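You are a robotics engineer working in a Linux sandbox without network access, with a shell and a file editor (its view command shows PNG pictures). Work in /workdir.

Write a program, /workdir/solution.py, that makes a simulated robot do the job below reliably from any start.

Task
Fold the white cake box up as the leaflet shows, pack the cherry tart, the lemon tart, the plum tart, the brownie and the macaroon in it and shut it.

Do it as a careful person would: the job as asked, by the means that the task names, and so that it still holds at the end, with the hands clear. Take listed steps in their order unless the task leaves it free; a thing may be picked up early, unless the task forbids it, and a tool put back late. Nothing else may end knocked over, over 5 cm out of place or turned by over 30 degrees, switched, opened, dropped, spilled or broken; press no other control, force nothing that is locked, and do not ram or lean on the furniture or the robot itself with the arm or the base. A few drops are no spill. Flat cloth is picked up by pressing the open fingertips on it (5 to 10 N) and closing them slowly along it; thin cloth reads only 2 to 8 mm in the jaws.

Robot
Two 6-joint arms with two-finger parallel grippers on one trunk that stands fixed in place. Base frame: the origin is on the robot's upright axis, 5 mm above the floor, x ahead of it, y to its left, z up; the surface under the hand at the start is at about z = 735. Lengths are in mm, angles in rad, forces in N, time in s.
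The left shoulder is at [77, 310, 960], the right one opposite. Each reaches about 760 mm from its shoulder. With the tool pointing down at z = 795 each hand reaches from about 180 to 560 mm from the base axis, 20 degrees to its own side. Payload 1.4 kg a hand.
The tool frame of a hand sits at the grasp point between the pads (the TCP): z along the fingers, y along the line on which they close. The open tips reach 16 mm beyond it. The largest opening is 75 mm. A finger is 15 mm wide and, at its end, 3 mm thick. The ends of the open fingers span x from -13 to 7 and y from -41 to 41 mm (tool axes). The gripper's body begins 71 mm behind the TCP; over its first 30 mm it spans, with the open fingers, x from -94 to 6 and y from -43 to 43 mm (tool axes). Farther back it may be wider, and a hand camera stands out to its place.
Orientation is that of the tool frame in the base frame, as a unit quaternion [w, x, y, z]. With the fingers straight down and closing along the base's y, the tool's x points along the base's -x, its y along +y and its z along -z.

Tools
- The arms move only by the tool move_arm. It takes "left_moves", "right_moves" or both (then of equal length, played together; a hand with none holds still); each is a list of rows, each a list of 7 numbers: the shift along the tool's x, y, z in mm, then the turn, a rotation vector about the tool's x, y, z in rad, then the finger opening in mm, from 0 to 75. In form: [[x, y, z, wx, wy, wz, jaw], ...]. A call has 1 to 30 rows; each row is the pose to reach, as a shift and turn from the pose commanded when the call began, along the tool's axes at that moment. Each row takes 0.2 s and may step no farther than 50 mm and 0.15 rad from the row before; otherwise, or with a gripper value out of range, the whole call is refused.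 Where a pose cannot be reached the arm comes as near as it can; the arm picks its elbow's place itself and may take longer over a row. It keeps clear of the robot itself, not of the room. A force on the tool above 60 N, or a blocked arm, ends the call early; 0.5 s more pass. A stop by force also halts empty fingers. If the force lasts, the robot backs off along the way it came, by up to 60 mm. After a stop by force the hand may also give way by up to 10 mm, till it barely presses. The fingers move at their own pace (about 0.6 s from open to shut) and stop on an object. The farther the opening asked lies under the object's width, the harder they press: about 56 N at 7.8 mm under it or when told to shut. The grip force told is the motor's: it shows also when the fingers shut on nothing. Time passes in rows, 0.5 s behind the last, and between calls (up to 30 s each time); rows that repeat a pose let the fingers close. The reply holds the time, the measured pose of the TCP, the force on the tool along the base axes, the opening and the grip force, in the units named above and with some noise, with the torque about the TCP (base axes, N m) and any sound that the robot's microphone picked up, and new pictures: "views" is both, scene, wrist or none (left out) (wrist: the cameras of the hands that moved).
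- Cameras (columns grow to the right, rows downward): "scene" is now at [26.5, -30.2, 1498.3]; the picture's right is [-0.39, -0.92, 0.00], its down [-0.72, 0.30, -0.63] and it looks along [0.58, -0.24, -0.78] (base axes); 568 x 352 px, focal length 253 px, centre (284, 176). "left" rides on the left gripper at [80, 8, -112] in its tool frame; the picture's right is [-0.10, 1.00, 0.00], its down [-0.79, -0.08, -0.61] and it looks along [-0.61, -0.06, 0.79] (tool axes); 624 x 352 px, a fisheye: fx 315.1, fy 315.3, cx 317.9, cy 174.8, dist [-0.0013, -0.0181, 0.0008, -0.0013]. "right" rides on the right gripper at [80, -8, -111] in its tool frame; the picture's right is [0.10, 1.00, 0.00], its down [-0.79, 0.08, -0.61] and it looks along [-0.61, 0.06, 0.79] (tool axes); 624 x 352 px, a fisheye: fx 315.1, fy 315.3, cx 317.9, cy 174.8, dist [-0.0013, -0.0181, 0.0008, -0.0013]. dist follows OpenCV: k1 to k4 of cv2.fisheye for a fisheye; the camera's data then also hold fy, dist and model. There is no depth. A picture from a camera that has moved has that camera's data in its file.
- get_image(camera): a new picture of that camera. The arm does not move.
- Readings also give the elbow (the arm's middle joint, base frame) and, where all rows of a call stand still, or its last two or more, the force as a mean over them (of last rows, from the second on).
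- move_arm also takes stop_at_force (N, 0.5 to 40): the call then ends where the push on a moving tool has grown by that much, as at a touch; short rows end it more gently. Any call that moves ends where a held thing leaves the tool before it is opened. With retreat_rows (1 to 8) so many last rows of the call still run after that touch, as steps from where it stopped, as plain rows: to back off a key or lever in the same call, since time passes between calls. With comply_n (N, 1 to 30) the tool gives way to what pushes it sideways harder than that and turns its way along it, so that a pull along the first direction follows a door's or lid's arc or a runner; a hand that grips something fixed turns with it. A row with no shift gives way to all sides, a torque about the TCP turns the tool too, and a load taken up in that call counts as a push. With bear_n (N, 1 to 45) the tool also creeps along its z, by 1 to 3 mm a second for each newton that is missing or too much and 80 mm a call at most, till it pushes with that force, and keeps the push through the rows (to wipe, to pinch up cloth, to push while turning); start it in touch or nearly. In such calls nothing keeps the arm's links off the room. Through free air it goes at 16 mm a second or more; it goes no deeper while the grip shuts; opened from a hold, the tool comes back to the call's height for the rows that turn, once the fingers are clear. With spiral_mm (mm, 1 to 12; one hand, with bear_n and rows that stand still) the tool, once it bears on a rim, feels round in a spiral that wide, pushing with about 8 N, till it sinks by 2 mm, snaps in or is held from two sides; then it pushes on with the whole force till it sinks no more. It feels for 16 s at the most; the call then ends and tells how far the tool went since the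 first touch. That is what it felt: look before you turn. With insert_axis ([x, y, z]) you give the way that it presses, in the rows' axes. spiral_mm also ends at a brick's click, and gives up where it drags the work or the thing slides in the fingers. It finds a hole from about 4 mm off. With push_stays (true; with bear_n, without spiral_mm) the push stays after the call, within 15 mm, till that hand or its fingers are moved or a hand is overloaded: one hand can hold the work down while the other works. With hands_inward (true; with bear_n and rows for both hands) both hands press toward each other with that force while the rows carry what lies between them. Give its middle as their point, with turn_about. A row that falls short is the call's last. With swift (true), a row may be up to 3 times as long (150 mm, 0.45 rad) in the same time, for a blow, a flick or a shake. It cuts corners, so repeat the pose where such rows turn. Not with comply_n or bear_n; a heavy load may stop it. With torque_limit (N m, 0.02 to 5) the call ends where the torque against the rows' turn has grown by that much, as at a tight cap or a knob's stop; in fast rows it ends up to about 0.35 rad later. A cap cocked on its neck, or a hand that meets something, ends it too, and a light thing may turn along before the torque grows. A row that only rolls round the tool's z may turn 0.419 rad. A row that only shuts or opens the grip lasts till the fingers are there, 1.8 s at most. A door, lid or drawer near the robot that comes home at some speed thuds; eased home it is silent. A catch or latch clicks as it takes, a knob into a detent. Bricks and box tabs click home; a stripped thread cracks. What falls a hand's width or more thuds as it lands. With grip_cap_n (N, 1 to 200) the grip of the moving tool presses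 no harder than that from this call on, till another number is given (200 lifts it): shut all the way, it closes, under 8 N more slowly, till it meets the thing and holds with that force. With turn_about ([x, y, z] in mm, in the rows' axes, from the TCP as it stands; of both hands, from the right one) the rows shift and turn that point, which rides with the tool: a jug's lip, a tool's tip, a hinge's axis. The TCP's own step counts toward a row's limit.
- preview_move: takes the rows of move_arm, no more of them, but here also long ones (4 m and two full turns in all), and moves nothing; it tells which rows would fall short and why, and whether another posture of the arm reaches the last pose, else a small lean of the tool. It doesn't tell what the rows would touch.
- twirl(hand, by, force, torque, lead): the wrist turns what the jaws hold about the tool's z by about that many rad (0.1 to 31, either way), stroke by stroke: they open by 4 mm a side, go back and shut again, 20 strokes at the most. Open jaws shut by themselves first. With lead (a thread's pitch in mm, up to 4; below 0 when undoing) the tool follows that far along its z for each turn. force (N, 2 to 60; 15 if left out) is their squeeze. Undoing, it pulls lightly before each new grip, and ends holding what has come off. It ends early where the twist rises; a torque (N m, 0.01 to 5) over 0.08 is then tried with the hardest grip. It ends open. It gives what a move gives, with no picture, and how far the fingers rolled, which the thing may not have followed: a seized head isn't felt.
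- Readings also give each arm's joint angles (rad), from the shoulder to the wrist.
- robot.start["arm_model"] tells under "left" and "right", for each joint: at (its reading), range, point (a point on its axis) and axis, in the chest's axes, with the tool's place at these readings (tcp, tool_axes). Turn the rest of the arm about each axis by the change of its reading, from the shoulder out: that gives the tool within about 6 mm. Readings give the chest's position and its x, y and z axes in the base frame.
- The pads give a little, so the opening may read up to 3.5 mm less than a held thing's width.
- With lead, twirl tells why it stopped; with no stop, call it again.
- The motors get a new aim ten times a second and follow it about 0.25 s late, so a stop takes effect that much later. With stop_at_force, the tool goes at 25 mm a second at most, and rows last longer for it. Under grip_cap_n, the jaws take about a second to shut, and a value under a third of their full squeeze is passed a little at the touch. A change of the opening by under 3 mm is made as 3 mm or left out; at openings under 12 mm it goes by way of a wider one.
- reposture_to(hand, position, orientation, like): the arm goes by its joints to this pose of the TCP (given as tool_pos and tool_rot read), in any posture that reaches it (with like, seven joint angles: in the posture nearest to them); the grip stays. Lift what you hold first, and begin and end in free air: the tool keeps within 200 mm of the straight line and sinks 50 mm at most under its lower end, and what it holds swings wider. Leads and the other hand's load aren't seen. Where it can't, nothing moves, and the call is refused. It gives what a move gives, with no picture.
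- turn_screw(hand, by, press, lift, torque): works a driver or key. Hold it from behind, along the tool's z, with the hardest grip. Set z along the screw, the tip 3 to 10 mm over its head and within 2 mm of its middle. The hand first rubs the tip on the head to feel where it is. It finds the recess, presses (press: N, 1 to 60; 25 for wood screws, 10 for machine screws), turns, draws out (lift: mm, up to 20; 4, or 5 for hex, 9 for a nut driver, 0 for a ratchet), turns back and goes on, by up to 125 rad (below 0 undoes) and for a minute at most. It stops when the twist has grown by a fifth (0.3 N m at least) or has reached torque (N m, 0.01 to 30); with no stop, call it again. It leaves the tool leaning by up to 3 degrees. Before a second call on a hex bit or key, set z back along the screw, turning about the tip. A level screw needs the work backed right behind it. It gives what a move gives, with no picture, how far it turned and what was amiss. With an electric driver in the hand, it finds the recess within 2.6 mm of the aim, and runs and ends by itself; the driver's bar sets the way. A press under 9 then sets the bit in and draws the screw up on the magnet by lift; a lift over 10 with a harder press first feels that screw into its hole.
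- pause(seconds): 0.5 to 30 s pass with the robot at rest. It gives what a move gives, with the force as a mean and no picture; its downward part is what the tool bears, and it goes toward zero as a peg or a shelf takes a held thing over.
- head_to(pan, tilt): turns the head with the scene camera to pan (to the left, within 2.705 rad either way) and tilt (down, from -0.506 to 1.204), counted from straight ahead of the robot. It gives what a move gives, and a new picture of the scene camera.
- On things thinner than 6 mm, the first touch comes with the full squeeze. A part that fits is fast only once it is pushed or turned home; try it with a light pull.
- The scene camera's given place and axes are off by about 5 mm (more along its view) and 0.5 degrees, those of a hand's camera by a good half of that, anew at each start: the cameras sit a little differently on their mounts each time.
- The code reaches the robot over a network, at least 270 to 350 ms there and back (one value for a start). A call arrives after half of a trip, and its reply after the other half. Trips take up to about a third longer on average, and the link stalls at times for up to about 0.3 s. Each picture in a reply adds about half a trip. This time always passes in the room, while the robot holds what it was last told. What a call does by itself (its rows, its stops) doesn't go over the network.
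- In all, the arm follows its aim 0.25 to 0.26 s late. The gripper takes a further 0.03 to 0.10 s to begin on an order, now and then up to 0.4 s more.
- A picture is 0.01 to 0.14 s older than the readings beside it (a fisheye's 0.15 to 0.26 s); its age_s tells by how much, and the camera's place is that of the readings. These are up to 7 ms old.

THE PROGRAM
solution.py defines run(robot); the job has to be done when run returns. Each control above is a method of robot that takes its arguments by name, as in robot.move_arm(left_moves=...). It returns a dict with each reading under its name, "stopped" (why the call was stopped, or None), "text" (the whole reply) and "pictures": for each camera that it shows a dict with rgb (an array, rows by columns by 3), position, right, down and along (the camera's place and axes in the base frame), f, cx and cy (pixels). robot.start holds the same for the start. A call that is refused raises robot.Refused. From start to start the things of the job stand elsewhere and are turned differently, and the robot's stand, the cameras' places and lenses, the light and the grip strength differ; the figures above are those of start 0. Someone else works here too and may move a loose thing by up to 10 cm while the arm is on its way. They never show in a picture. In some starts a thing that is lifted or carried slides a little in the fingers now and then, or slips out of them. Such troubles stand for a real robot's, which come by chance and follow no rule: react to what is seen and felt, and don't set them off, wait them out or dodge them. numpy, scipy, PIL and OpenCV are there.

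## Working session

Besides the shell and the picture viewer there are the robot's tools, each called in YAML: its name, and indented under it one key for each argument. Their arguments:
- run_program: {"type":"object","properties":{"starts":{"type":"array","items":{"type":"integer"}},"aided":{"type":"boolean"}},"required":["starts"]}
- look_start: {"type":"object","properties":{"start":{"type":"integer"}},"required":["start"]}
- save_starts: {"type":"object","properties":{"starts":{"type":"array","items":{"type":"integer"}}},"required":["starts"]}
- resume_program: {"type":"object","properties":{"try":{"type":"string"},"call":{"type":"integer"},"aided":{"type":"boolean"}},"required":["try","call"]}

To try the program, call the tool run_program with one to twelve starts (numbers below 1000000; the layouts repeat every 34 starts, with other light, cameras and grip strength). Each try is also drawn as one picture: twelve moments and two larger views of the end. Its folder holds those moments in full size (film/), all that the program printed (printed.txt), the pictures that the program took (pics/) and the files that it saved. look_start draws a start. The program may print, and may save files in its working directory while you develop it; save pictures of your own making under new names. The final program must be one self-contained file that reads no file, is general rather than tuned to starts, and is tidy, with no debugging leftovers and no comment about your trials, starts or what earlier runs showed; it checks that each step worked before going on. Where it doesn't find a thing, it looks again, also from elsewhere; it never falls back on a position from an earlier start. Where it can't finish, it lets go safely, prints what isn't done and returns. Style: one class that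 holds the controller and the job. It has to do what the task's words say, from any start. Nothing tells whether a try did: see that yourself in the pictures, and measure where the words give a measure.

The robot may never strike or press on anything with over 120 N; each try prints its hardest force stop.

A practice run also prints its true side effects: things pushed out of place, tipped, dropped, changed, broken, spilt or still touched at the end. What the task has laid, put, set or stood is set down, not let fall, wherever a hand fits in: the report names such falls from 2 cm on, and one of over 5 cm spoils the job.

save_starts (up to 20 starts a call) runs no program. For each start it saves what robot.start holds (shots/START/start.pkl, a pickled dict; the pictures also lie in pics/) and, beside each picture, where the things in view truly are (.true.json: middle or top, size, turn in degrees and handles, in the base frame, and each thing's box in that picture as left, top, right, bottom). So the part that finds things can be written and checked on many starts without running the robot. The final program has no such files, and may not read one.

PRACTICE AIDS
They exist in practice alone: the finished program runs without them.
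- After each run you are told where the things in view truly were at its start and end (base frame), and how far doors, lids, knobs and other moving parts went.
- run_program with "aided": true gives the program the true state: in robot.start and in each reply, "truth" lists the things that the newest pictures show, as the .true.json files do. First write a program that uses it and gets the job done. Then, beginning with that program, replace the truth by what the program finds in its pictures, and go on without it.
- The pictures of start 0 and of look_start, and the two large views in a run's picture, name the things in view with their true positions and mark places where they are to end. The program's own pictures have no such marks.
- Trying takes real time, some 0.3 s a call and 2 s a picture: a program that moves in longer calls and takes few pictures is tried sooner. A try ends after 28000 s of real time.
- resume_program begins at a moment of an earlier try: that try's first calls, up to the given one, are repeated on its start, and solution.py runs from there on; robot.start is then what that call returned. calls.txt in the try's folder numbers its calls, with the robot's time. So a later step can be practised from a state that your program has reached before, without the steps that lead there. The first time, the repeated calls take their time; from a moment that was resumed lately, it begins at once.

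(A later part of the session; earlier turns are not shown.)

View /tmp/a.png

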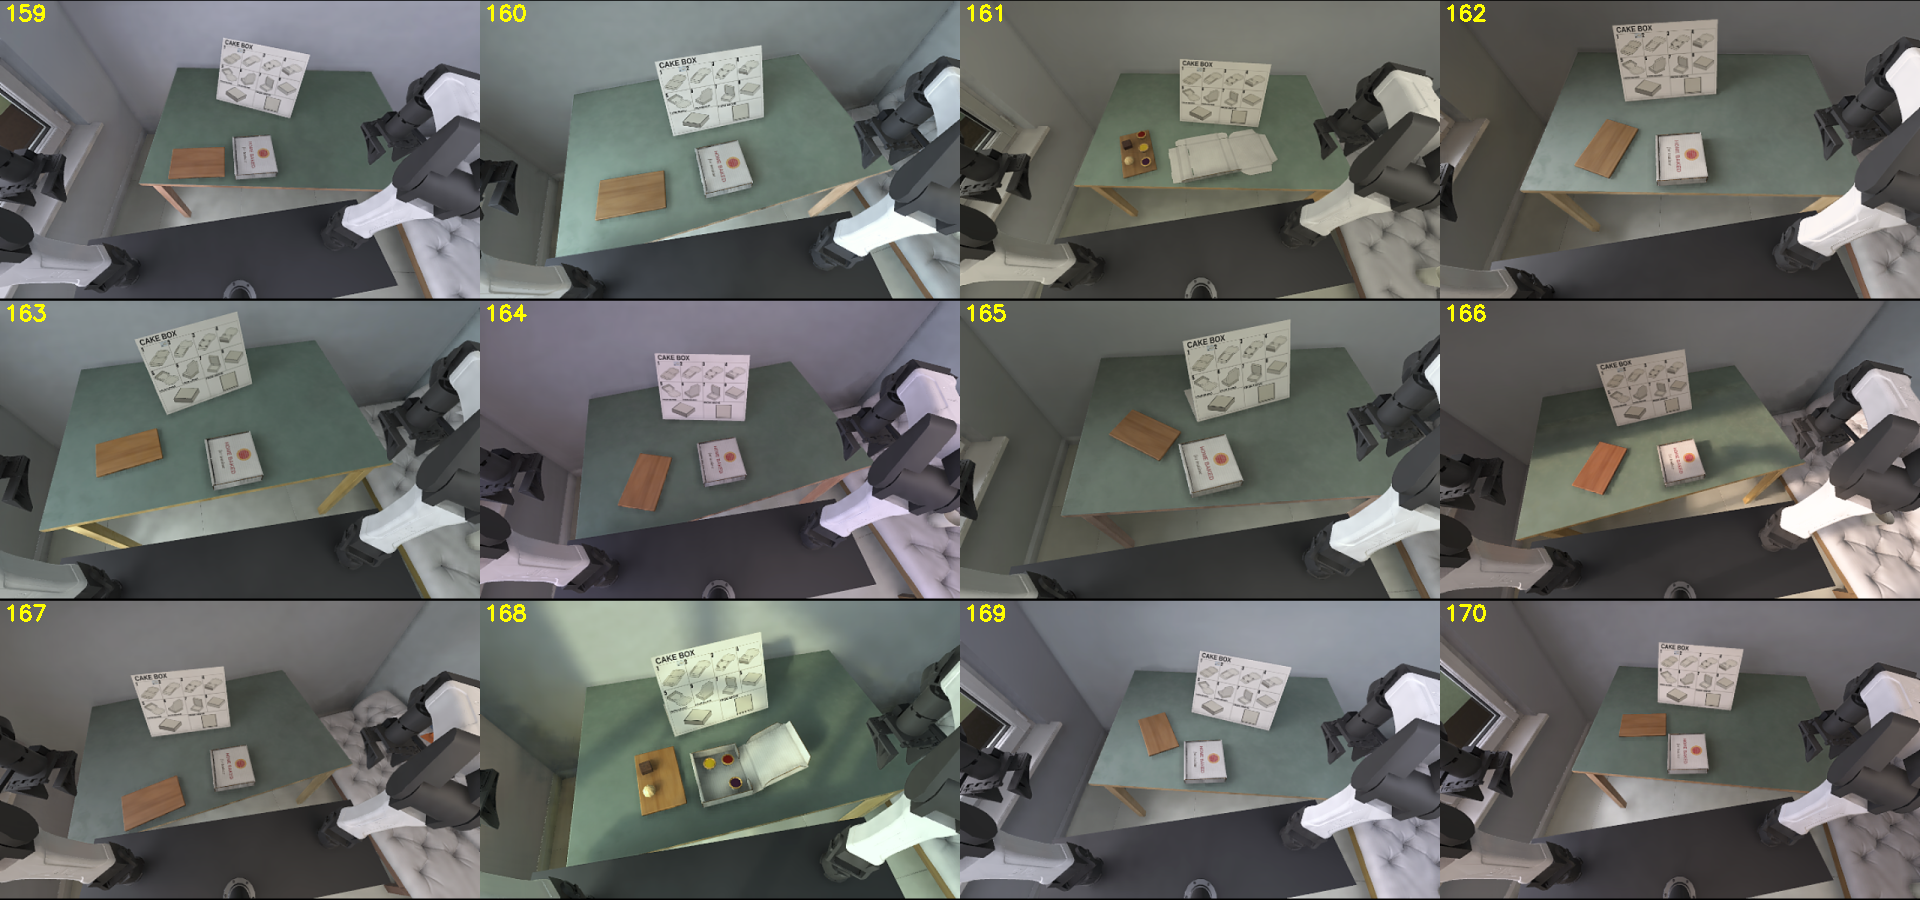

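```bash
cd /workdir; for n in 168 163 167 170; do echo $n; ls runs/176_start$n/pics | grep png | sed 's/.png//; s/_scene/s/; s/_left/l/; s/_right/r/' | tail -62 | tr '\n' ' '; echo; done; cat dev/p3_survey.py; grep -n "learn_white" dev/p*.py; cat runs/176_start168/pics/000_scene.json
```

```text
168
227r 227s 228r 228s 236r 236s 239r 239s 240r 240s 243r 243s 246l 246s 248r 248s 251r 251s 256s 257r 257s 259l 259s 261r 261s 264r 264s 268r 268s 271r 271s 273s 274l 275l 279l 279s 281l 284s 285l 286l 292l 292s 294l 296s 297l 298l 302l 302s 304l 306s 307s 308r 308s 310s 311s 312l 312s 314s 315s 316r 316s 318s 
163
218r 218s 222l 222s 224r 224s 227r 227s 233r 233s 236r 236s 238s 239l 240l 245l 245s 247l 249s 250l 251l 255l 255s 257l 259s 260l 261l 265l 265s 267l 269s 270l 273s 274r 274s 276s 277l 278l 282l 282s 284l 286s 287l 288l 300l 300s 302l 304s 305l 305s 309l 309s 311l 311s 312l 312s 316l 316s 317l 317r 317s 320s 
167
222r 222s 225l 225s 227r 227s 230r 230s 236r 236s 239r 239s 241s 242l 243l 247l 247s 249l 251s 252l 253l 259l 259s 261l 263s 264l 265l 269l 269s 271l 273s 274l 277s 278r 278s 280s 281l 283l 289l 289s 291l 293s 294l 295l 309l 309s 311l 313s 314l 314s 318l 318s 320l 320s 321l 321s 326l 326s 327l 327r 327s 330s 
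170
234r 234s 240s 241r 241s 244l 244s 246r 246s 249r 249s 254r 254s 257r 257s 259s 260l 261l 267l 267s 269l 272s 274l 275l 281l 281s 283l 287s 288r 288s 290s 291s 293l 294l 300l 300s 302l 305s 306l 307l 311l 311s 313l 315s 317l 318l 331l 331s 333l 336s 337l 337s 341l 341s 343l 343s 344l 344s 354s 355r 355s 357s 

    def calibrate(self, hand):
        """Learns a hand's true pose from two looks at the box, before that hand first works."""
        if hand in self.calibrated:
            return
        found, brightest = False, self.robot.start['pictures'][hand]['rgb']
        spot = min(apply(self.box(), [[0, -110, 0], [0, 0, 0]]), key=lambda point: np.linalg.norm(point - PARKED[hand].pose[:3, 3]))
        looks = [(205, (0, 40, -40, 80, -80)), (260, (70, -70, 40, -40, 0)), (190, (-30, 30, 0)), (200, (30, 60, -60, 0))]
        for count, (distance, rolls) in enumerate(looks):
            if found and count > 1:
                break
            vantage = self.vantage(hand, spot, distance, rolls)
            self.park(OTHER[hand])
            reply = self.travel(hand, vantage, 75., hold=2, views='both')
            brightest = np.maximum(brightest, reply['pictures'][hand]['rgb'])
            found = found or self.find_fingertips(hand, {**reply['pictures'][hand], 'rgb': brightest})
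            self.see(reply)
            self.learn_white(self.views({hand: reply['pictures'][hand]})[0])
        self.calibrated.add(hand)

    def call_up(self, hand):
        """Gets a hand ready to work alone."""
        self.calibrate(hand)
        self.park(OTHER[hand])

    # ------------------------------------------------------------------ the table and what is on it

    def from_above(self, view, places, height):
        """A picture's colours at places on a level plane, and which of the places it shows."""
        name, picture, _, mask = view
        local = apply(inverse(self.camera(name, picture)), np.dstack([places, np.full(places.shape[:2], height)]))
        pixels = project(picture, local)
        shown = np.all((pixels > 1) & (pixels < np.array(mask.shape[::-1]) - 2), -1) & (unit(local)[..., 2] > .5)
        return sample(picture['rgb'].astype(np.float32), pixels), shown & (sample(mask, pixels) == 0)

    def likely_states(self, view, yaws, reach=np.inf, skip=()):
        """For each yaw the state within reach in which the box's outline best matches the scene's edges, the best first.

        The outline is matched layer by layer, each against the picture as seen from above at that height.
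        """
        @cache
        def slopes(height):
            rgb, shown = self.from_above(view, GRID, self.x[2] + height)
            slope = np.dstack(np.gradient(2 * np.log(rgb + 6) @ GREEN - self.whiteness({'rgb': rgb}))) * shown[..., None]
            return cv2.GaussianBlur(slope / np.maximum(np.linalg.norm(slope, axis=2, keepdims=True), .05), (0, 0), 1.)

        possible, found = (np.minimum(self.table, self.free) > 20) & (np.linalg.norm(GRID - self.x[:2], axis=2) < reach), []
        for yaw in yaws:
            x, match = self.x.copy(), 0.
            x[5] = yaw
            eye, level = apply(inverse(self.box(x)), view[1]['position']), self.box(x)[:2, :3].T
            index, points, normals, tangents = self.visible_rims(eye, x)
            layers = CARD + 45 * np.round(points[:, 2] / 45)
            spots, out, along = ((eye + (own - eye) * ((eye[2] - layers) / (eye[2] - own[:, 2]))[:, None]) @ level
                                 for own in (points, points + normals, points + tangents))
            across = (along - spots)[:, ::-1] * [1, -1]
            across *= (np.sign((across * (out - spots)).sum(1)) / (1 + 2 * np.isin(index, skip)))[:, None]
            for height in set(layers):
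                kernel, own = np.zeros((201, 201, 2), np.float32), layers == height
                np.add.at(kernel, tuple(np.clip(np.round(spots[own] / CELL + 100), 0, 200).astype(int).T), across[own])
                match += sum(cv2.filter2D(slopes(height)[..., i], -1, kernel[..., i], borderType=cv2.BORDER_CONSTANT) for i in (0, 1))
            x[:2] = GRID[possible][match[possible].argmax()]
            found.append((match[possible].max() / len(points), x))
        return [x for _, x in sorted(found, key=lambda item: -item[0])]

    def map_table(self, view):
        """Finds the table's top, the pastry board and whatever else stands on the table."""
        rgb, shown = self.from_above(view, GRID, self.x[2])
        blank = np.zeros(shown.shape, bool)
        blank[tuple(np.clip(cells(self.box_points())[:, ::-1].round(), 0, np.array(blank.shape) - 1).astype(int).T)] = True
        blank = grown(blank, 3)
        tint = np.log(cv2.GaussianBlur(rgb, (0, 0), .8) + 6)
        tint -= np.median(tint[blank & shown], 0)
        greenness = tint @ GREEN
        greenness /= np.percentile(greenness[grown(blank, 8) & ~blank & shown], 65)
        bare = opened((greenness > .5) & shown, 2)
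        bare &= largest_patch(grown(bare, 2) | blank)
        top = convex(bare)
        board = convex(largest_patch(opened((tint[..., 0] - tint[..., 1] > .15) & top, 2)))
        if not board.any():
            raise Trouble('the pastry board is not to be seen')
        doubtful = shown & ~blank & ~grown(board, 3) & (GRID[..., 0] < self.x[0])
        top &= beyond_edge(top * np.where(doubtful, np.clip(greenness - .65, -.25, .25), .05))
        standing = opened(top & shown & ~bare & ~blank & ~grown(board, 3), 6)
        self.board, self.table, self.free = board, depth(top), depth(~board & ~standing & (GRID[..., 0] > 130))
        foot = GRID[standing & grown(~standing, 1) & (GRID[..., 0] < 850)][::4]
        leaning_back = [[*place + .35 * z * unit(place), self.x[2] + z] for place in foot for z in range(10, 280, 30)]
        self.scenery = {'standing': np.reshape(leaning_back, (-1, 3)),
                        'board': np.insert(GRID[::3, ::3][board[::3, ::3]], 2, self.x[2] + 36, 1)}

    def survey(self):
        """Parks the arms, finds the flat blank and maps the table, turning the head if need be."""
        self.move(speed=250, **{hand: [Way(self.forward(hand, q)[0], 75.) for q in np.linspace(
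            self.joints(hand), self.solve(hand, PARKED[hand].pose), 12)] for hand in HANDS})
        for pan in (-.15, -.5, .25, -.15):
            self.park(*HANDS)
            views = self.views(self.call('head_to', pan=pan, tilt=1.)['pictures'])
            self.loosen(100, 45)
            x, P, tally = self.fit(views, self.likely_states(views[0], np.radians(np.arange(0, 360, 3)))[0], (12, 9, 6, 6))
            if self.sound(tally):
                self.x, self.P = x, P
                with suppress(Trouble):
                    return self.take_stock(views[0])
        raise Trouble('the flat box and the pastries are not to be seen')

    def take_stock(self, view):
        """Maps the table and finds the pastries; the map is made anew once a hand has seen how high the table is."""
        self.map_table(view)
        self.calibrate('right')
        self.map_table(view)
        self.learn_white(view)
        self.find_pastries(view)
        with suppress(Trouble):
            self.calibrate('left')
dev/p3_survey.py:18:            self.learn_white(self.views({hand: reply['pictures'][hand]})[0])
dev/p3_survey.py:111:        self.learn_white(view)
dev/p6_pack.py:4:    def learn_white(self, view):
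dev/pd2.py:16:                s.learn_white(v)
dev/pd2.py:20:        v=s.views({'scene':P['scene']})[0]; s.learn_white(v)
{"position": [25.3, -2.4, 1481.0], "right": [-0.0347, -0.9994, 0.0], "down": [-0.8672, 0.0301, -0.4971], "along": [0.4968, -0.0173, -0.8677], "f": 278.8, "cx": 284.0, "cy": 176.0, "age_s": 0.022}
```

```bash
cd /workdir/dev; cat p5_plan.py; cat fs.py; python3 fs.py 175_150
```

```text
    # ------------------------------------------------------------------ moving the box to where the arms reach

    @staticmethod
    def laid(places, points):
        """Points of the box frame, seen from above, for each place (x, y, yaw) of the box."""
        spots = (places[:, 0] + 1j * places[:, 1])[:, None] + np.exp(1j * places[:, 2:]) * (points[:, 0] + 1j * points[:, 1])
        return np.dstack([spots.real, spots.imag])

    def footing(self, places):
        """For places of the box: how far it keeps from other things, and how far its floor and all of it are on the table."""
        points = apply(inverse(self.box()), self.box_points())[:, :2]
        hull = points[ConvexHull(points).vertices]
        outline = cells(self.laid(places, finer([*hull, hull[0]], 6)))
        floor = cells(self.laid(places, np.array(PANELS['floor'][3])))
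        return sample(self.free, outline).min(1), sample(self.table, floor).min(1), sample(self.table, outline).min(1)

    def juts_out(self):
        """Whether the box has slid too far over the table's edge."""
        return self.footing(self.x[None, PLACE])[1][0] < -45

    def slide_path(self, target):
        """Places along the shortest clear way for the box to the target; None if there is none."""
        middle = apply(inverse(self.box()), self.box_points()).mean(0, keepdims=True)
        ends = np.array([self.x[PLACE], target])
        ends[:, :2] = self.laid(ends, middle)[:, 0]
        turn, paths = wrapped(target[2] - self.x[5]), []
        for by in [turn] + [turn - 2 * np.pi * np.sign(turn)] * int(abs(turn) > 2):
            ends[1, 2] = ends[0, 2] + by
            for dx, dy, share in product(range(-120, 121, 30), range(-120, 121, 30), (.5, .1, .9)):
                via = np.array([*ends[:, :2].mean(0) + [dx, dy], ends[0, 2] + by * share])
                paths.append(finer([ends[0], via, ends[1]], 6 + int(4 * abs(turn))))
        paths = np.array(sorted(paths, key=lambda path: np.linalg.norm(np.diff(path, axis=0) * [1, 1, 150], axis=1).sum()))
        places = paths.reshape(-1, 3)
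        places[:, :2] = self.laid(places, -middle)[:, 0]
        free, floor, _ = (part.reshape(len(paths), -1) for part in self.footing(places))
        clear = (free.min(1) > min(free[0, 0] - 1, 12)) & (floor.min(1) > min(floor[0, 0] - 1, -60))
        return places.reshape(paths.shape)[clear.argmax()] if clear.any() else None

    def pinching(self, grip, place, height=18, jaw=0):
        """The jaws round a wall of the box, if that lay at the place."""
        name, stance, tilt = grip
        x = self.x.copy()
        x[PLACE] = place
        return self.fingertip(self.box(x) @ inverse(self.box()) @ self.crease(name), stance,
                              polar(height, 90 - tilt) + [-3.4 if name == 'front' else 1, 0], tilt, jaw)

    def slide_grip(self, path):
        """The wall, stance and tilt by which the box gets farthest along a path, and that part of the path."""
        points, best = self.obstacles(box=False), (1, None)
        own = self.box_points()
        at_first = np.vstack([points, own[own[:, 2] > self.x[2] + 75], self.contents()])
        walls = [name for name in ('sideR', 'sideL', 'front') if self.angle(name) > 70]
        tilts = (0,) if 'front' in walls else (0, 20)
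        for tilt, stance, name in product(tilts, self.stances(('right', 'left'), (0, 35, -35), (0, 15, 28)), walls):
            at = partial(self.pinching, (name, stance, tilt))
            if self.room(stance.hand, [at(path[0], z, 44) for z in (18, 70)], at_first) > 3:
                count = 0
                while count < len(path) and self.room(stance.hand, [at(path[count], z) for z in (18, 70)], points) > 3:
                    count += 1
                best = max(best, (count, (name, stance, tilt)), key=lambda item: item[0])
                if count == len(path):
                    break
        return best[1], path[:best[0]]

    def slide(self, target):
        """Takes the box by a standing wall and slides it to a place, with new grips as they are needed."""
        for _ in range(6):
            if np.linalg.norm(target[:2] - self.x[:2]) < 8 and abs(wrapped(target[2] - self.x[5])) < .05:
                return
            path = self.slide_path(target)
            grip, path = (None, None) if path is None else self.slide_grip(path)
            if grip is None:
                break
            hand, at = grip[1].hand, partial(self.pinching, grip)
            self.call_up(hand)
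            self.hover(hand, lambda: at(self.x[PLACE], 70, 44))
            if np.linalg.norm(path[0, :2] - self.x[:2]) > 10:
                continue
            here, there = self.x[PLACE], path[-1]
            self.move(**{hand: [at(here, 70, 44), at(here, 18, 44), at(here)]}, speed=80, hold=9, grip=25)
            if self.reading[hand + '_gripper_width'] > 14:
                raise Trouble('the jaws did not close on the wall')
            self.move(**{hand: [at(place) for place in path[1:]]}, speed=70, hold=2)
            self.x[PLACE] = there
            self.see(self.move(**{hand: [at(there, 18, 44)] * 3 + [at(there, 70, 44)]}, speed=80, hold=2, grip=200, views='both'))
        raise Trouble('the box cannot be slid to where the arms reach it')

    def draw(self, spots, shift, points, press=12.):
        """Presses the tip of a shut hand on one of the spots that spots() gives, draws it along and takes pictures."""
        def ways(option):
            index, hand, lean = option
            spot = spots()[index] + .1 * lean * UP
            R, force, pull = self.downward(hand, spot, lean=lean), -press * UP, press / 3 * unit(shift)

            def at(offset, push=0 * UP):
                return Way(pose(R, spot + offset - R @ TIP), 0., np.r_[push, np.cross(R @ TIP, push)])

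            return [at(60 * UP), at(15 * UP), at(-UP)._replace(speed=30), at(0, force), at(0, force + pull),
                    at(shift, force + pull), at(shift, force), at(shift + 3 * UP), at(shift + 70 * UP)]

        room, option = self.roomiest(product(range(len(spots())), ('right', 'left'), (20, 35, 45, 3)),
                                     lambda each: self.room(each[1], ways(each), points))
        if room < 0:
            raise Trouble('a fingertip has no room to draw a thing nearer')
        hand = option[1]
        self.call_up(hand)
        self.hover(hand, lambda: ways(option)[0])
        return self.move(**{hand: ways(option)}, speed=60, hold=2, views='both')

    def draw_board(self):
        """Draws the board a little nearer if a pastry lies at the very end of both arms' reach; harder if the fingertip slides."""
        first, shift = dict(self.loose), NUDGE
        far = any(min(np.linalg.norm((place[:3] - SHOULDER[hand])[:2]) for hand in HANDS) > FAR for place in first.values())
        for press in (12, 25, 25) if far else ():
            if shift[0] > NUDGE[0] / 5 or sample(depth(self.board), cells(self.box_points() - shift)[None]).max() > -8:
                break
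            spots = np.insert(GRID[depth(self.board) > 18][::2], 2, self.x[2] + BOARD, 1)
            spots = spots[np.argsort(np.abs(spots[:, 1] - spots[:, 1].mean()) + spots[:, 0] / 2)[:60]]
            pastries = [self.pastry_points(*item) for item in self.loose.items()]
            self.draw(spots.copy, shift, np.vstack([self.scenery['standing'], *pastries]), press)
            self.park(*HANDS)
            self.take_stock(self.views(self.call('get_image', camera='scene')['pictures'])[0])
            moved = [place[0] - first[kind][0] for kind, place in self.loose.items() if kind in first]
            shift = .72 * NUDGE - [np.median(moved or NUDGE[0]), 0, 0]

    def draw_box(self, shift):
        """Draws the box along under a fingertip. If that slides on the card, it pushes the card by its edge instead."""
        def on_card():
            return apply(self.box(), [[u, v, CARD] for v in (60, 140, -20) for u in (0, -60, 60)])

        def behind_edge():
            points = self.box_points()[:, :2]
            line = points.mean(0) - np.outer(range(0, 300, 2), unit(shift[:2]))
            return np.insert(line[cdist(line, points).min(1) > 12][:1], 2, self.x[2], 1)

        start = self.x[PLACE]
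        for spots, idle in ((on_card, 0), (behind_edge, 8)):
            if (self.x[PLACE] - start) @ shift < shift @ shift / 3:
                reply = self.draw(spots, shift + idle * unit(shift), self.obstacles())
                self.x[PLACE] += shift
                self.loosen(20, 8)
                self.see(reply)

    def drag(self, step):
        """Draws the box to a place near by where the step has room, if there is one."""
        shifts = np.array([shift for shift in product(range(-180, 121, 15), range(-240, 241, 15), [0]) if any(shift)])
        shifts = shifts[np.argsort(np.linalg.norm(shifts, axis=1) + np.linalg.norm(self.x[PLACE] + shifts - WORKPLACE, axis=1) / 2)]
        places = self.x[PLACE] + shifts
        free, floor, _ = self.footing(np.vstack([places + 10 * unit(shifts), self.x[PLACE]]))
        best, shift = 0, None
        for i in np.flatnonzero((free > min(free[-1] - 1, 12))[:-1] & (floor[:-1] > 15)):
            merit = self.prospects(places[i], [step])
            if merit > best + .03:
                best, shift = merit, shifts[i] + 10 * unit(shifts[i])
            if best > 1.3:
                break
        if shift is not None:
            self.draw_box(shift)

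    def prospects(self, place, steps):
        """For how many of the steps in a row there is room to spare with the box at a place; the fraction tells how much."""
        saved, rooms, count = self.x, [], 0
        self.x = saved.copy()
        self.x[PLACE] = place
        for step in steps:
            rooms.append(step.plan()[0])
            if rooms[-1] < ENOUGH + 5:
                break
            count += 1
        self.x = saved
        return count + min(AMPLE, *rooms[:count or 1]) / AMPLE / 2

    def best_place(self, steps, needed, margin=8):
        """A free place for the box at which the most steps can be done; None if the first can be done nowhere.

        Unless a place is needed, only a few are tried. The floor keeps a margin to the table's edge, or juts out if it has to.
        """
        shifts = np.array(list(product(range(-75, 136, 15), range(-225, 126, 25), np.radians(range(-40, 41, 8)))))
        places = WORKPLACE + shifts
        free, floor, whole = self.footing(places)
        cost = ((shifts / [30, 60, .22]) ** 2).sum(1) + np.clip(20 - whole, 0, 60) / 12
        places = places[[i for i in np.argsort(cost) if free[i] > 18 and floor[i] > margin]]
        best, few = (0, None), [*places[:24], *places[24:300:8], *places[300::25]]
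        for count, place in enumerate([*few, *places[24:]]):
            if best[0] > len(steps) or count >= len(few) and (best[0] > 1 or not needed):
                break
            merit = self.prospects(place, steps)
            if merit > best[0] and self.slide_path(place) is not None:
                best = (merit, place)
        return best[1] if best[0] > 1 or margin < 0 else self.best_place(steps, needed, -30)

    def make_room(self, steps):
        """Moves the box if the first of the steps lacks room. Returns how the hands stand for that step."""
        room, choice = steps[0].plan()
        if room < ENOUGH or self.juts_out():
            if self.slide_grip([self.x[PLACE]] * 2)[0] is None or self.failures == 2:
                self.drag(steps[0])
            elif (place := self.best_place(steps, room < 0 or self.juts_out())) is not None:
                self.slide(place)
            room, choice = steps[0].plan()
        if room < 0:
            raise Trouble('the arms do not reach')
        return choice

    def room_for(self, plan, *arguments):
        """Makes room for a part of a step."""
        return self.make_room([Step('', [], partial(plan, *arguments), None)])
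import sys
from ov import *
import numpy as np
np.set_printoptions(precision=0,suppress=True,linewidth=200)
for n in sys.argv[1:]:
    L=load(n.replace('_','_start'))
    for name,r,e in L:
        if e and r.get('stopped') and 'left the' not in r['stopped']:
            s,_,_=at(L,e['n']); F=S.inverse(s.crease('front'))
            print(n,e['n'],e['tag'][-16:],r['stopped'][11:230].replace('the force on the tool passed its limit','F').replace('; the commanded pose is now the measured one',''))
            for h in S.HANDS:
                T=F@s.tool(h); j=r[h+'_gripper_width']/2
                if h+'_moves' in e['args']: print('   ',h,len(e['args'][h+'_moves']),S.apply(T,S.TIP+[[0,j,0],[0,-j,0]]).round().tolist(),'F',F[:3,:3]@r[h+'_ft_force'],np.round(r[h+'_joint angles'],2).tolist())Traceback (most recent call last):
  File "/workdir/dev/fs.py", line 9, in <module>
    s,_,_=at(L,e['n']); F=S.inverse(s.crease('front'))
          ~~^^^^^^^^^^
  File "/workdir/dev/ov.py", line 7, in at
    rb=R(); rb.start=L[0][1]; st=S.__dict__.pop('STATE',None); s=S.Dev(rb); by={e['n']:(r,e) for _,r,e in L if e}
                                                                 ^^^^^
AttributeError: module 'solution' has no attribute 'Dev'
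```

```bash
cd /workdir/dev; ./mk.sh; python3 fs.py 175_150; ./nt.sh 175_150 | grep -n -B4 -A4 "force on" | cut -c1-200; cat > pv.py <<'E'
"""pv.py cols scale run_start:168s:170l ... : saved pictures of a try"""
import sys,cv2,numpy as np
ims=[];k=float(sys.argv[2]);c=int(sys.argv[1])
for a in sys.argv[3:]:
    run,*ps=a.split(':')
    for p in ps:
        im=cv2.imread(f"/workdir/runs/{run.replace('_','_start')}/pics/{int(p[:-1]):03d}_{dict(s='scene',l='left',r='right')[p[-1]]}.png")
        im=cv2.resize(im,(int(624*k),int(352*k)),interpolation=cv2.INTER_CUBIC); cv2.putText(im,run[-3:]+' '+p,(4,16),0,.5,(0,255,255),1); ims.append(im)
while len(ims)%c: ims.append(0*ims[0])
cv2.imwrite('/tmp/a.png',np.vstack([np.hstack(ims[i:i+c]) for i in range(0,len(ims),c)]))
E
rm -f /tmp/*.png; python3 pv.py 3 1 176_168:2s:306s 176_163:269s:270l 176_167:273s:274l 176_170:272s:275l:283l
```

```text
175_150 142 e_wall/roll_down row 13 (left hand): F at 60 N (the readings are from after the stop)
    left 21 [[-47.0, -4.0, 6.0], [-46.0, -35.0, 24.0]] F [-1. -0.  3.] [0.79, 0.97, 0.0, 1.42, 0.2, 1.28, 0.52]
85-138 bend front plan 84 jaw 54 w 53 g 0.1
86-139 see 0.85 top=66 
87-140 [[-38, 40], [7, -1]] -42 F [-0. 11. 22.] w 58.3 g 0.0 [91, 88, 5, 99, 99, 89, 89] [397.0, -217.0, 737.0] 0 tab -37.4/40.2
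88-141 [[-38, 40], [7, -1]] -42 F [-0. 12. 23.] w 58.7 g 0.0 [91, 88, 5, 97, 97, 89, 89] [391.0, -225.0, 737.0] 0 tab -37.4/39.8
89:142 !! stopped in row 13 (left hand): the force on the tool passed its limit at 60 roll_down
90-143 [[-25, 3], [0, -6]] -20 F [-3. 8. 33.] w 24.8 g 10.7 [90, 99, 55, 91, 91, 91, 91] [391.0, -223.0, 737.0] 0 tab -61.3/4.1
91-144 [[-28, 13], [-2, 4]] -19 F [-0. 2. 13.] w 24.8 g 10.6 [90, 99, 55, 90, 90, 91, 91] [391.0, -224.0, 737.0] 0 tab -61.5/4.1
92-145 [[-35, 13], [-1, 12]] -2 F [-1. 1. 1.] w 31.7 g 0.6 [88, 97, 50, 90, 90, 90, 91] [390.0, -224.0, 737.0] 0 tab -57.1/7.8
93-146 [[-35, 13], [0, 12]] -2 F [3. -3. -1.] w 32.0 g 1.1 [88, 97, 50, 90, 90, 90, 90] [390.0, -224.0, 737.0] 0 tab -57.1/8.0
```

View /tmp/a.png

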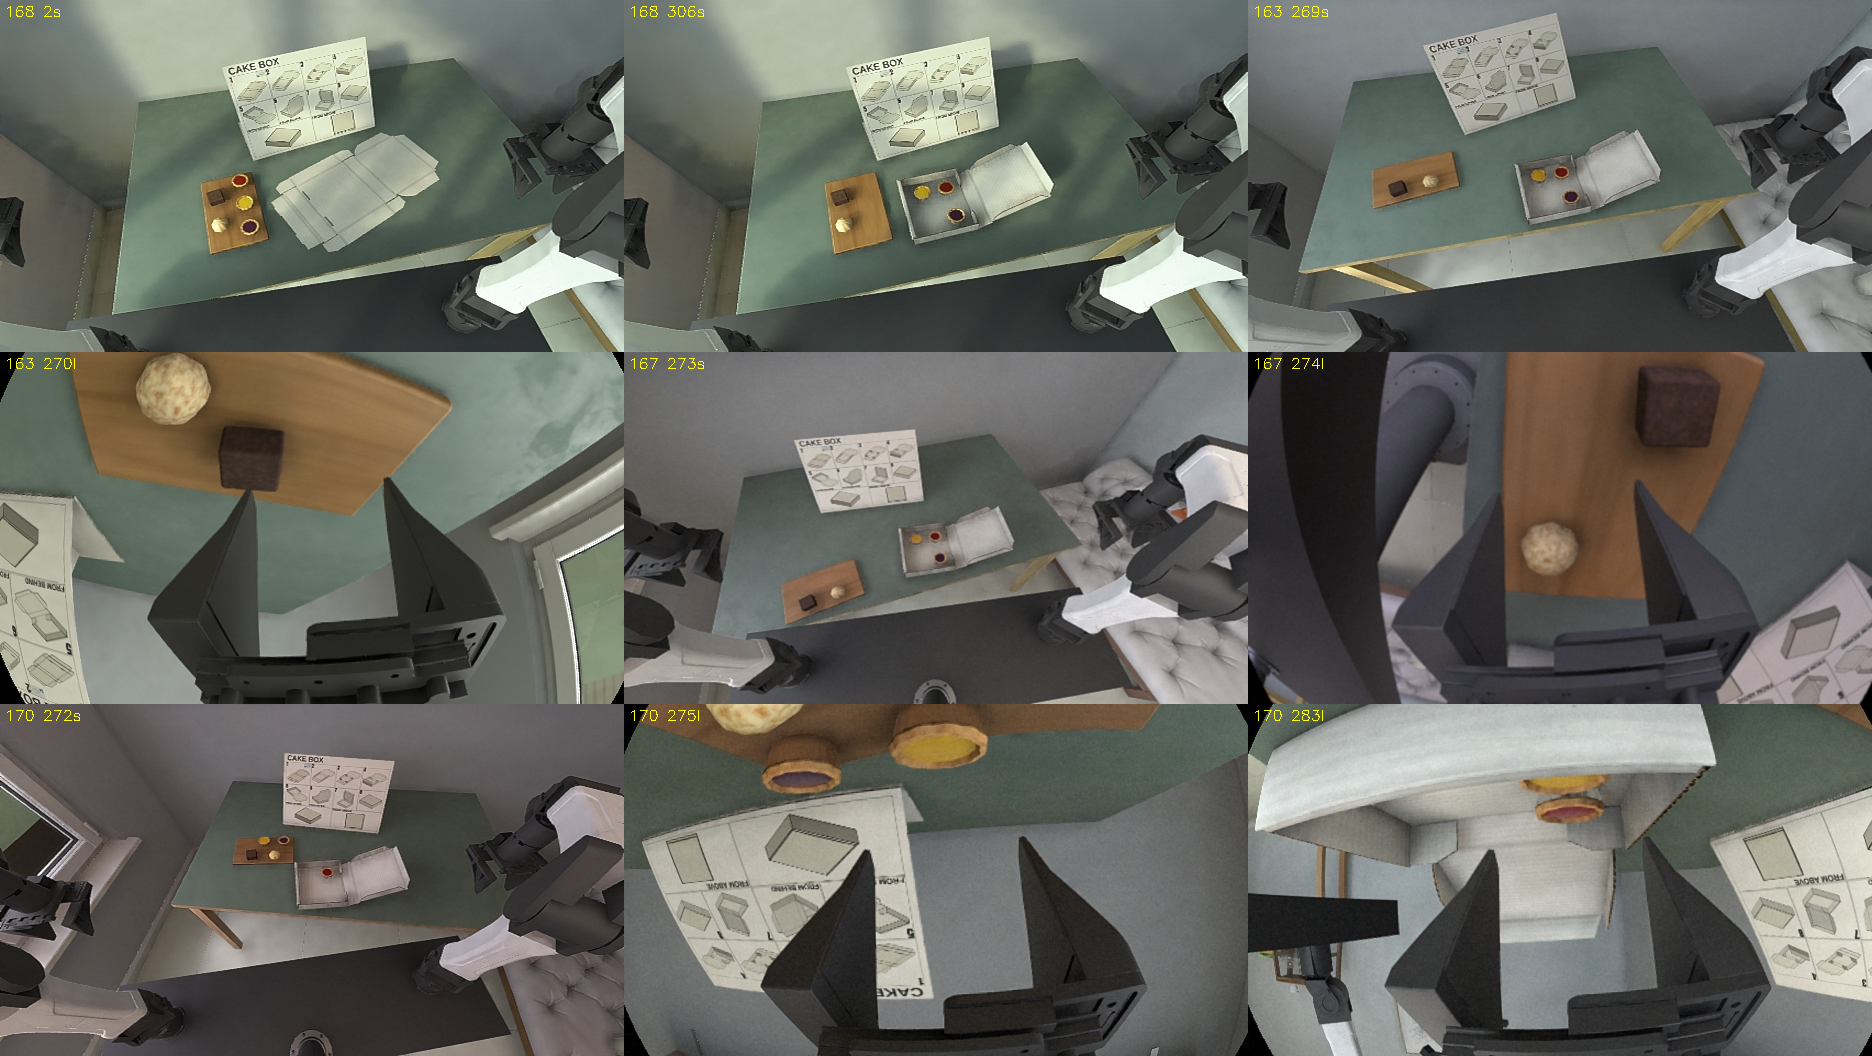

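```bash
cd /workdir/dev; cat pd2.py; cat t_find.py; ls ../shots | wc -l; ls ../shots | tr '\n' ' '; cat logs.py
```

```text
import sys; sys.path.insert(0,'/workdir/dev')
from pd import *
def data():
    f='/tmp/pdata.pkl'
    if os.path.exists(f): return pickle.load(open(f,'rb'))
    D=[]
    for run in runs('05[0-2]*'):
        L=load(run); T={}
        for k,r,e in L:
            for t in r.get('truth',[]): T.setdefault(t['name'],t)
        white={}
        for k,r,e in L:
            if not e or not r.get('pictures') or e['n']>12: continue
            s,r,e=at(L,e['n']); s.white=white
            for v in s.views(r['pictures']):
                s.learn_white(v)
                if v[0] in white and (k=='head_to' or v[0]=='left' and 'calib' not in e['tag']) and all(k in T for k in KINDS):
                    st=s.state(); D.append((f"{run[9:]}{v[0][0]}{e['n']}",st,v,T,s.x[2]+1.5-T['white cake box']['centre'][2]))
    for n,s,P,T in shots():
        v=s.views({'scene':P['scene']})[0]; s.learn_white(v)
        if 'scene' in s.white and all(k in T for k in KINDS): D.append((f'S{n}',s.state(),v,T,0))
    pickle.dump(D,open(f,'wb')); return D
if __name__=='__main__':
    rb=R(); rb.start=pickle.load(open('/workdir/shots/0/start.pkl','rb')); s=S.Dev(rb); F={k:[] for k in S.COLOURS}
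    for lab,st,v,T,dz in data():
        s.__dict__.update(st); out=[]; cam=S.inverse(s.camera(*v[:2]))
        t=np.log((cv2.GaussianBlur(v[1]['rgb'].astype(np.float32),(0,0),.6)+8)/(s.white[v[0]]+8)); ft=(t@np.array([[1,0,1/3],[-1,1,1/3],[0,-1,1/3]])).astype(np.float32)
        def take(k,P):
            uv=S.project(v[1],S.apply(cam,P))[None]; ok=(S.sample(v[3],uv)[0]==0)&np.all((uv[0]>1)&(uv[0]<[566,350]),1); F[k].append(S.sample(ft,uv)[0][ok])
        for k in KINDS:
            c=np.array([*T[k]['centre'][:2],s.x[2]+12,0]); R_=400 if v[0]=='scene' else 100
            P=np.array([c+[a,b,0,0] for a in range(-R_,R_,6) for b in range(-R_,R_,6)]); P=P[(P[:,0]>220)&(P[:,1]<480)]
            m,p=s.spot(v,k,P); e=p-c; e[3]=(p[3]-T[k]['yaw']+45)%90-45
            out.append(f'{m:.2f} {e[0]:3.0f} {e[1]:3.0f} {e[2]:3.0f}'+(f' y{e[3]:3.0f}' if k=='brownie' else ''))
            if np.hypot(*e[:2])<30 and m>.3:
                f=S.PASTRIES[k].face@S.about(S.UP,p[3]).T; f=f[np.random.randint(len(f),size=(2,60))]; w=np.random.rand(60,1); f=f[0]*w+f[1]*(1-w); mid=(f.max(0)+f.min(0))/2
                take(k,p[:3]+mid+.75*(f-mid))
                if 'tart' in k and v[0]!='scene': take('crust',p[:3]+S.turned_body((20.5,21)))
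                if k=='brownie': take('board',np.array(T['cooling board']['centre'])+e[:3]+[0,0,6]+np.c_[np.random.uniform(-1,1,(40,2))*[4,100],np.zeros(40)]@S.about(S.UP,T['cooling board']['yaw']).T) if 'cooling board' in T else 0
        if len(sys.argv)<2 or min(float(o[:4]) for o in out)<float(sys.argv[1]): print(f'{lab:6s}',' |'.join(out))
    np.set_printoptions(precision=2)
    for k,f in F.items():
        if f: f=np.vstack(f); lo,m,hi=np.percentile(f,[7,50,93],axis=0); print(k,m,(hi-lo)/3,len(f))
"""re-finding the box after a wrong prior"""
from ov import *
import time
rng=np.random.default_rng(0); res=[]; t0=time.time()
for run in runs(sys.argv[1]):
    L=load(run); es=[e for _,r,e in L if e and 'see' in e and not e['see'][2] and e['n']>8 and 'scene' in r['pictures'] and 'tuck' not in e['tag']]
    for e in es[::int(sys.argv[2])]:
        s,r,e=at(L,e['n']); 
        if s.tt.get('white cake box')!=s.ncall: continue
        true=np.array(s.truth['white cake box']['centre'][:2])
        if np.linalg.norm(s.x[:2]-true)>8: continue
        good=s.x[S.PLACE].copy(); s,r,e=at(L,e['n'],after=False)
        s.x[S.PLACE]=good+[*S.polar(rng.uniform(30,100),rng.uniform(0,360)),rng.uniform(-.3,.3)]
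        if s.angle('back')>15: s.x[S.CREASE['back']]+=rng.uniform(-6,6)
        try: S.CakeBoxPacker.see(s,r); o='ok' if np.linalg.norm(s.x[:2]-good[:2])<8 else 'WRONG'
        except S.Trouble: o='lost'
        stage='lid' if s.angle('back')>15 else 'walls' if s.angle('front')>60 else 'flat'
        res.append((stage,len(r['pictures']),o))
        if o!='ok': print(run[9:],e['n'],e['tag'],s.x[S.PLACE]-good)
from collections import Counter
print(sorted(Counter(res).items()),(time.time()-t0)/len(res))
34
0 1 10 11 12 13 14 15 16 17 18 19 2 20 21 22 23 24 25 26 27 28 29 3 30 31 32 33 4 5 6 7 8 9 import sys,pickle,glob,copy; sys.path.insert(0,'/workdir'); sys.path.insert(0,'/workdir/dev')
import numpy as np, cv2
from PIL import Image
def load(run): return pickle.load(open(f'/workdir/runs/{run}/log.pkl','rb'))
def runs(pat): return sorted(p.split('/')[-2] for p in glob.glob(f'/workdir/runs/{pat}/log.pkl'))
def sheet(ims,cols,out='/tmp/a.png',k=1,labels=None):
    ims=[cv2.resize(np.ascontiguousarray(i if i.ndim==3 else np.dstack([i]*3)).astype(np.uint8),(int(ims[0].shape[1]*k),int(ims[0].shape[0]*k)),interpolation=cv2.INTER_AREA if k<=1 else cv2.INTER_CUBIC) for i in ims]
    for i,l in zip(ims,labels or []): cv2.putText(i,str(l),(3,14),0,.5,(255,255,0),1)
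    while len(ims)%cols: ims.append(ims[0]*0)
    Image.fromarray(np.vstack([np.hstack(ims[i:i+cols]) for i in range(0,len(ims),cols)])).save(out)
```

save_starts:
  starts: [168,161,160,166,1001,1002,1003,1004,1005,1006,1007,1008,1009,1010,1011,1012,1013,1014,1015,1016]

```text
shots/168: start.pkl, pics/000_scene.true.json, pics/000_right.true.json, pics/000_left.true.json
shots/161: start.pkl, pics/000_scene.true.json, pics/000_right.true.json, pics/000_left.true.json
shots/160: start.pkl, pics/000_scene.true.json, pics/000_right.true.json, pics/000_left.true.json
shots/166: start.pkl, pics/000_scene.true.json, pics/000_right.true.json, pics/000_left.true.json
shots/1001: start.pkl, pics/000_scene.true.json, pics/000_right.true.json, pics/000_left.true.json
shots/1002: start.pkl, pics/000_scene.true.json, pics/000_right.true.json, pics/000_left.true.json
shots/1003: start.pkl, pics/000_scene.true.json, pics/000_right.true.json, pics/000_left.true.json
shots/1004: start.pkl, pics/000_scene.true.json, pics/000_right.true.json, pics/000_left.true.json
shots/1005: start.pkl, pics/000_scene.true.json, pics/000_right.true.json, pics/000_left.true.json
shots/1006: start.pkl, pics/000_scene.true.json, pics/000_right.true.json, pics/000_left.true.json
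shots/1007: start.pkl, pics/000_scene.true.json, pics/000_right.true.json, pics/000_left.true.json
shots/1008: start.pkl, pics/000_scene.true.json, pics/000_right.true.json, pics/000_left.true.json
shots/1009: start.pkl, pics/000_scene.true.json, pics/000_right.true.json, pics/000_left.true.json
shots/1010: start.pkl, pics/000_scene.true.json, pics/000_right.true.json, pics/000_left.true.json
shots/1011: start.pkl, pics/000_scene.true.json, pics/000_right.true.json, pics/000_left.true.json
shots/1012: start.pkl, pics/000_scene.true.json, pics/000_right.true.json, pics/000_left.true.json
shots/1013: start.pkl, pics/000_scene.true.json, pics/000_right.true.json, pics/000_left.true.json
shots/1014: start.pkl, pics/000_scene.true.json, pics/000_right.true.json, pics/000_left.true.json
shots/1015: start.pkl, pics/000_scene.true.json, pics/000_right.true.json, pics/000_left.true.json
shots/1016: start.pkl, pics/000_scene.true.json, pics/000_right.true.json, pics/000_left.true.json
```

```bash
cd /workdir/dev; cat pd.py; cat > t_sc.py <<'E'
"""t_sc.py part: merits of the head's search for the pastries, over saved starts and logged tries"""
import sys,os,json; sys.path.insert(0,'/workdir/dev')
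from ov import *
KINDS=list(S.PASTRIES); part=int(sys.argv[1]); f=f'/tmp/sc{part}.pkl'
if not os.path.exists(f):
    D=[]
    for d in sorted(glob.glob('/workdir/shots/*'))[part::2]:
        rb=R(); rb.start=pickle.load(open(d+'/start.pkl','rb')); s=S.Dev(rb); T=json.load(open(d+'/pics/000_scene.true.json')); T={t['name']:t for t in (T if isinstance(T,list) else T['things'])}
        if not all(k in T for k in KINDS): continue
        b=T['white cake box']; s.x[:3]=np.array(b['centre'])-[0,0,1.5]; s.x[5]=np.radians(b['yaw']); s.P[2,2]=1; v=s.views({'scene':rb.start['pictures']['scene']})
        s.x,s.P,_=s.fit(v,s.x,(12,9,6,6))
        try: s.map_table(v[0])
        except S.Trouble: continue
        s.learn_white(v[0])
        if 'scene' in s.white: D.append(('S'+d.split('/')[-1],s.state(),v[0],T))
    for run in [r for p in('148','159','167','168','169','175') for r in runs(p+'*')][part::2]:
        L=load(run); es=[e for k,r,e in L if e and k=='get_image' and e['tag'].endswith('pack')]
        if es:
            s,r,e=at(L,es[0]['n']); D.append((run[9:],s.state(),s.views(r['pictures'])[0],s.truth))
    pickle.dump(D,open(f,'wb'))
rb=R(); rb.start=pickle.load(open('/workdir/shots/0/start.pkl','rb')); s=S.Dev(rb); M=[]; spot=s.spot
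def sp(v,k,p,*a,**kw):
    m,q=spot(v,k,p,*a,**kw)
    if m>got.get(k,[-9])[0]: got[k]=(m,np.linalg.norm(q[:2]-T[k]['centre'][:2]))
    return m,q
s.spot=sp; s.note_pastry=lambda k,p: S.CakeBoxPacker.note_pastry(s,k,p); C=[]
for lab,st,v,T in pickle.load(open(f,'rb')):
    s.__dict__.update(st); got={}; S.CakeBoxPacker.find_pastries(s,v); M.append([got[k][0] for k in KINDS])
    def col(rgb): r,g,b=np.log((rgb+8)/(s.white['scene']+8)); return np.array([r-g,g-b,(r+g+b)/3],float)
    rgb,sh=s.from_above(v,S.GRID,s.x[2]+12); cb=col(np.median(rgb[sh&(S.depth(s.board)>8)],0))
    c=np.array(s.loose['brownie'][:2] if 'brownie' in s.loose and got['brownie'][1]<20 else T['brownie']['centre'][:2]); rgb,_=s.from_above(v,c+np.array([[[a,b] for a in(-6,0,6) for b in(-6,0,6)]]),s.x[2]+30); cr=col(np.median(rgb[0],0)); C.append(np.r_[cb,cr])
    if min(M[-1])<.33 or max(g[1] for g in got.values())>20: print(f'{lab:6s}',' '.join(f'{k[0]}{got[k][0]:.2f}/{got[k][1]:.0f}' for k in KINDS),'board',cb.round(2).tolist(),'brownie',cr.round(2).tolist())
print(len(M),np.percentile(M,[5,50],axis=0).round(2).tolist()); C=np.array(C); print(np.median(C,0).round(2).tolist(),C.std(0).round(3).tolist(),(C[:,3:]-C[:,:3]).std(0).round(3).tolist())
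E
export OMP_NUM_THREADS=1 OPENBLAS_NUM_THREADS=1; time (python3 t_sc.py 0 > /tmp/o1 2>&1 & python3 t_sc.py 1 > /tmp/o2 2>&1; wait); cat /tmp/o1 /tmp/o2
```

```text
"""pastry data: (label, camera, picture, truth, Dev state)"""
import sys; sys.path.insert(0,'/workdir/dev')
from ov import *
import json,os
KINDS=('cherry tart','lemon tart','plum tart','brownie','macaroon')
def shots():
    for n in sorted(map(int,os.listdir('/workdir/shots'))):
        rb=R(); rb.start=pickle.load(open(f'/workdir/shots/{n}/start.pkl','rb'))
        T={t['name']:t for c in('scene','left','right') for t in json.load(open(f'/workdir/shots/{n}/pics/000_{c}.true.json'))['things']}
        s=S.Dev(rb); b=T['white cake box']; s.x[:3]=np.array(b['centre'])-[0,0,1.5]; s.x[5]=np.radians(b['yaw'])
        yield n,s,rb.start['pictures'],T
if __name__=='__main__':
    ims=[];lab=[]; odd=set()
    for n,s,P,T in shots():
        for k in KINDS+('cooling board',):
            if k in T: odd.add((k,tuple(T[k]['size']),T[k]['tilt']))
        if 'cooling board' not in T: continue
        c=np.array(T['cooling board']['centre']); g=np.stack(np.meshgrid(np.arange(-90,90,1.5),np.arange(-135,135,1.5),indexing='ij'),-1)@S.about(S.UP,T['cooling board']['yaw'])[:2,:2].T+c[:2]
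        v=s.views({'scene':P['scene']})[0]; ims.append(s.from_above(v,g,c[2]+26)[0]); lab.append(n)
    sheet(ims,7,labels=lab); print(sorted(odd))
S14    c0.75/8 l0.55/7 p0.47/10 b0.21/10 m0.18/339 board [0.35, 0.47, -0.65] brownie [0.3, 0.18, -0.92]
S168   c0.76/12 l0.69/8 p0.58/7 b0.18/82 m0.43/8 board [0.31, 0.46, -0.43] brownie [0.28, 0.2, -0.7]
102    c0.58/20 l0.51/19 p0.40/17 b0.43/15 m0.56/21 board [0.27, 0.32, -0.66] brownie [0.21, 0.06, -0.85]
104    c0.66/6 l0.55/7 p0.35/7 b0.25/2 m0.47/5 board [0.28, 0.46, -0.64] brownie [0.25, 0.17, -1.07]
118    c0.69/23 l0.63/23 p0.62/22 b0.49/26 m0.49/25 board [0.21, 0.27, -0.66] brownie [0.24, 0.2, -0.87]
128    c0.68/13 l0.52/15 p0.43/14 b0.28/16 m0.52/12 board [0.26, 0.23, -0.62] brownie [0.27, 0.1, -0.99]
38 [[0.6, 0.49, 0.4, 0.25, 0.39], [0.75, 0.61, 0.58, 0.46, 0.52]]
[0.27, 0.32, -0.66, 0.23, 0.08, -1.0] [0.033, 0.054, 0.086, 0.028, 0.045, 0.098] [0.028, 0.051, 0.063]
S1001  c0.35/156 l0.59/6 p0.15/192 b0.43/5 m0.60/7 board [0.24, 0.28, -0.73] brownie [0.22, 0.05, -1.19]
S15    c0.36/168 l0.36/9 p0.16/201 b0.32/12 m0.64/8 board [0.24, 0.31, -0.73] brownie [0.25, 0.05, -1.21]
S3     c0.20/4 l0.34/5 p0.16/277 b0.38/4 m0.49/4 board [0.26, 0.35, -0.76] brownie [0.22, 0.16, -1.02]
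117    c0.69/9 l0.67/8 p0.61/8 b0.29/8 m0.58/5 board [0.24, 0.23, -0.67] brownie [0.19, 0.06, -1.01]
108    c0.74/4 l0.60/6 p0.53/5 b0.32/14 m0.56/9 board [0.24, 0.27, -0.77] brownie [0.24, 0.14, -1.02]
144    c0.70/11 l0.60/11 p0.50/9 b0.27/11 m0.50/9 board [0.3, 0.29, -0.7] brownie [0.26, 0.14, -1.02]
152    c0.74/24 l0.62/23 p0.65/23 b0.47/26 m0.46/25 board [0.25, 0.31, -0.64] brownie [0.21, 0.18, -0.68]
34 [[0.36, 0.38, 0.16, 0.31, 0.43], [0.72, 0.61, 0.55, 0.42, 0.54]]
[0.26, 0.31, -0.71, 0.24, 0.08, -0.99] [0.025, 0.054, 0.074, 0.031, 0.04, 0.106] [0.022, 0.057, 0.081]
real	0m39.223s
user	1m7.606s
sys	0m4.200s
```

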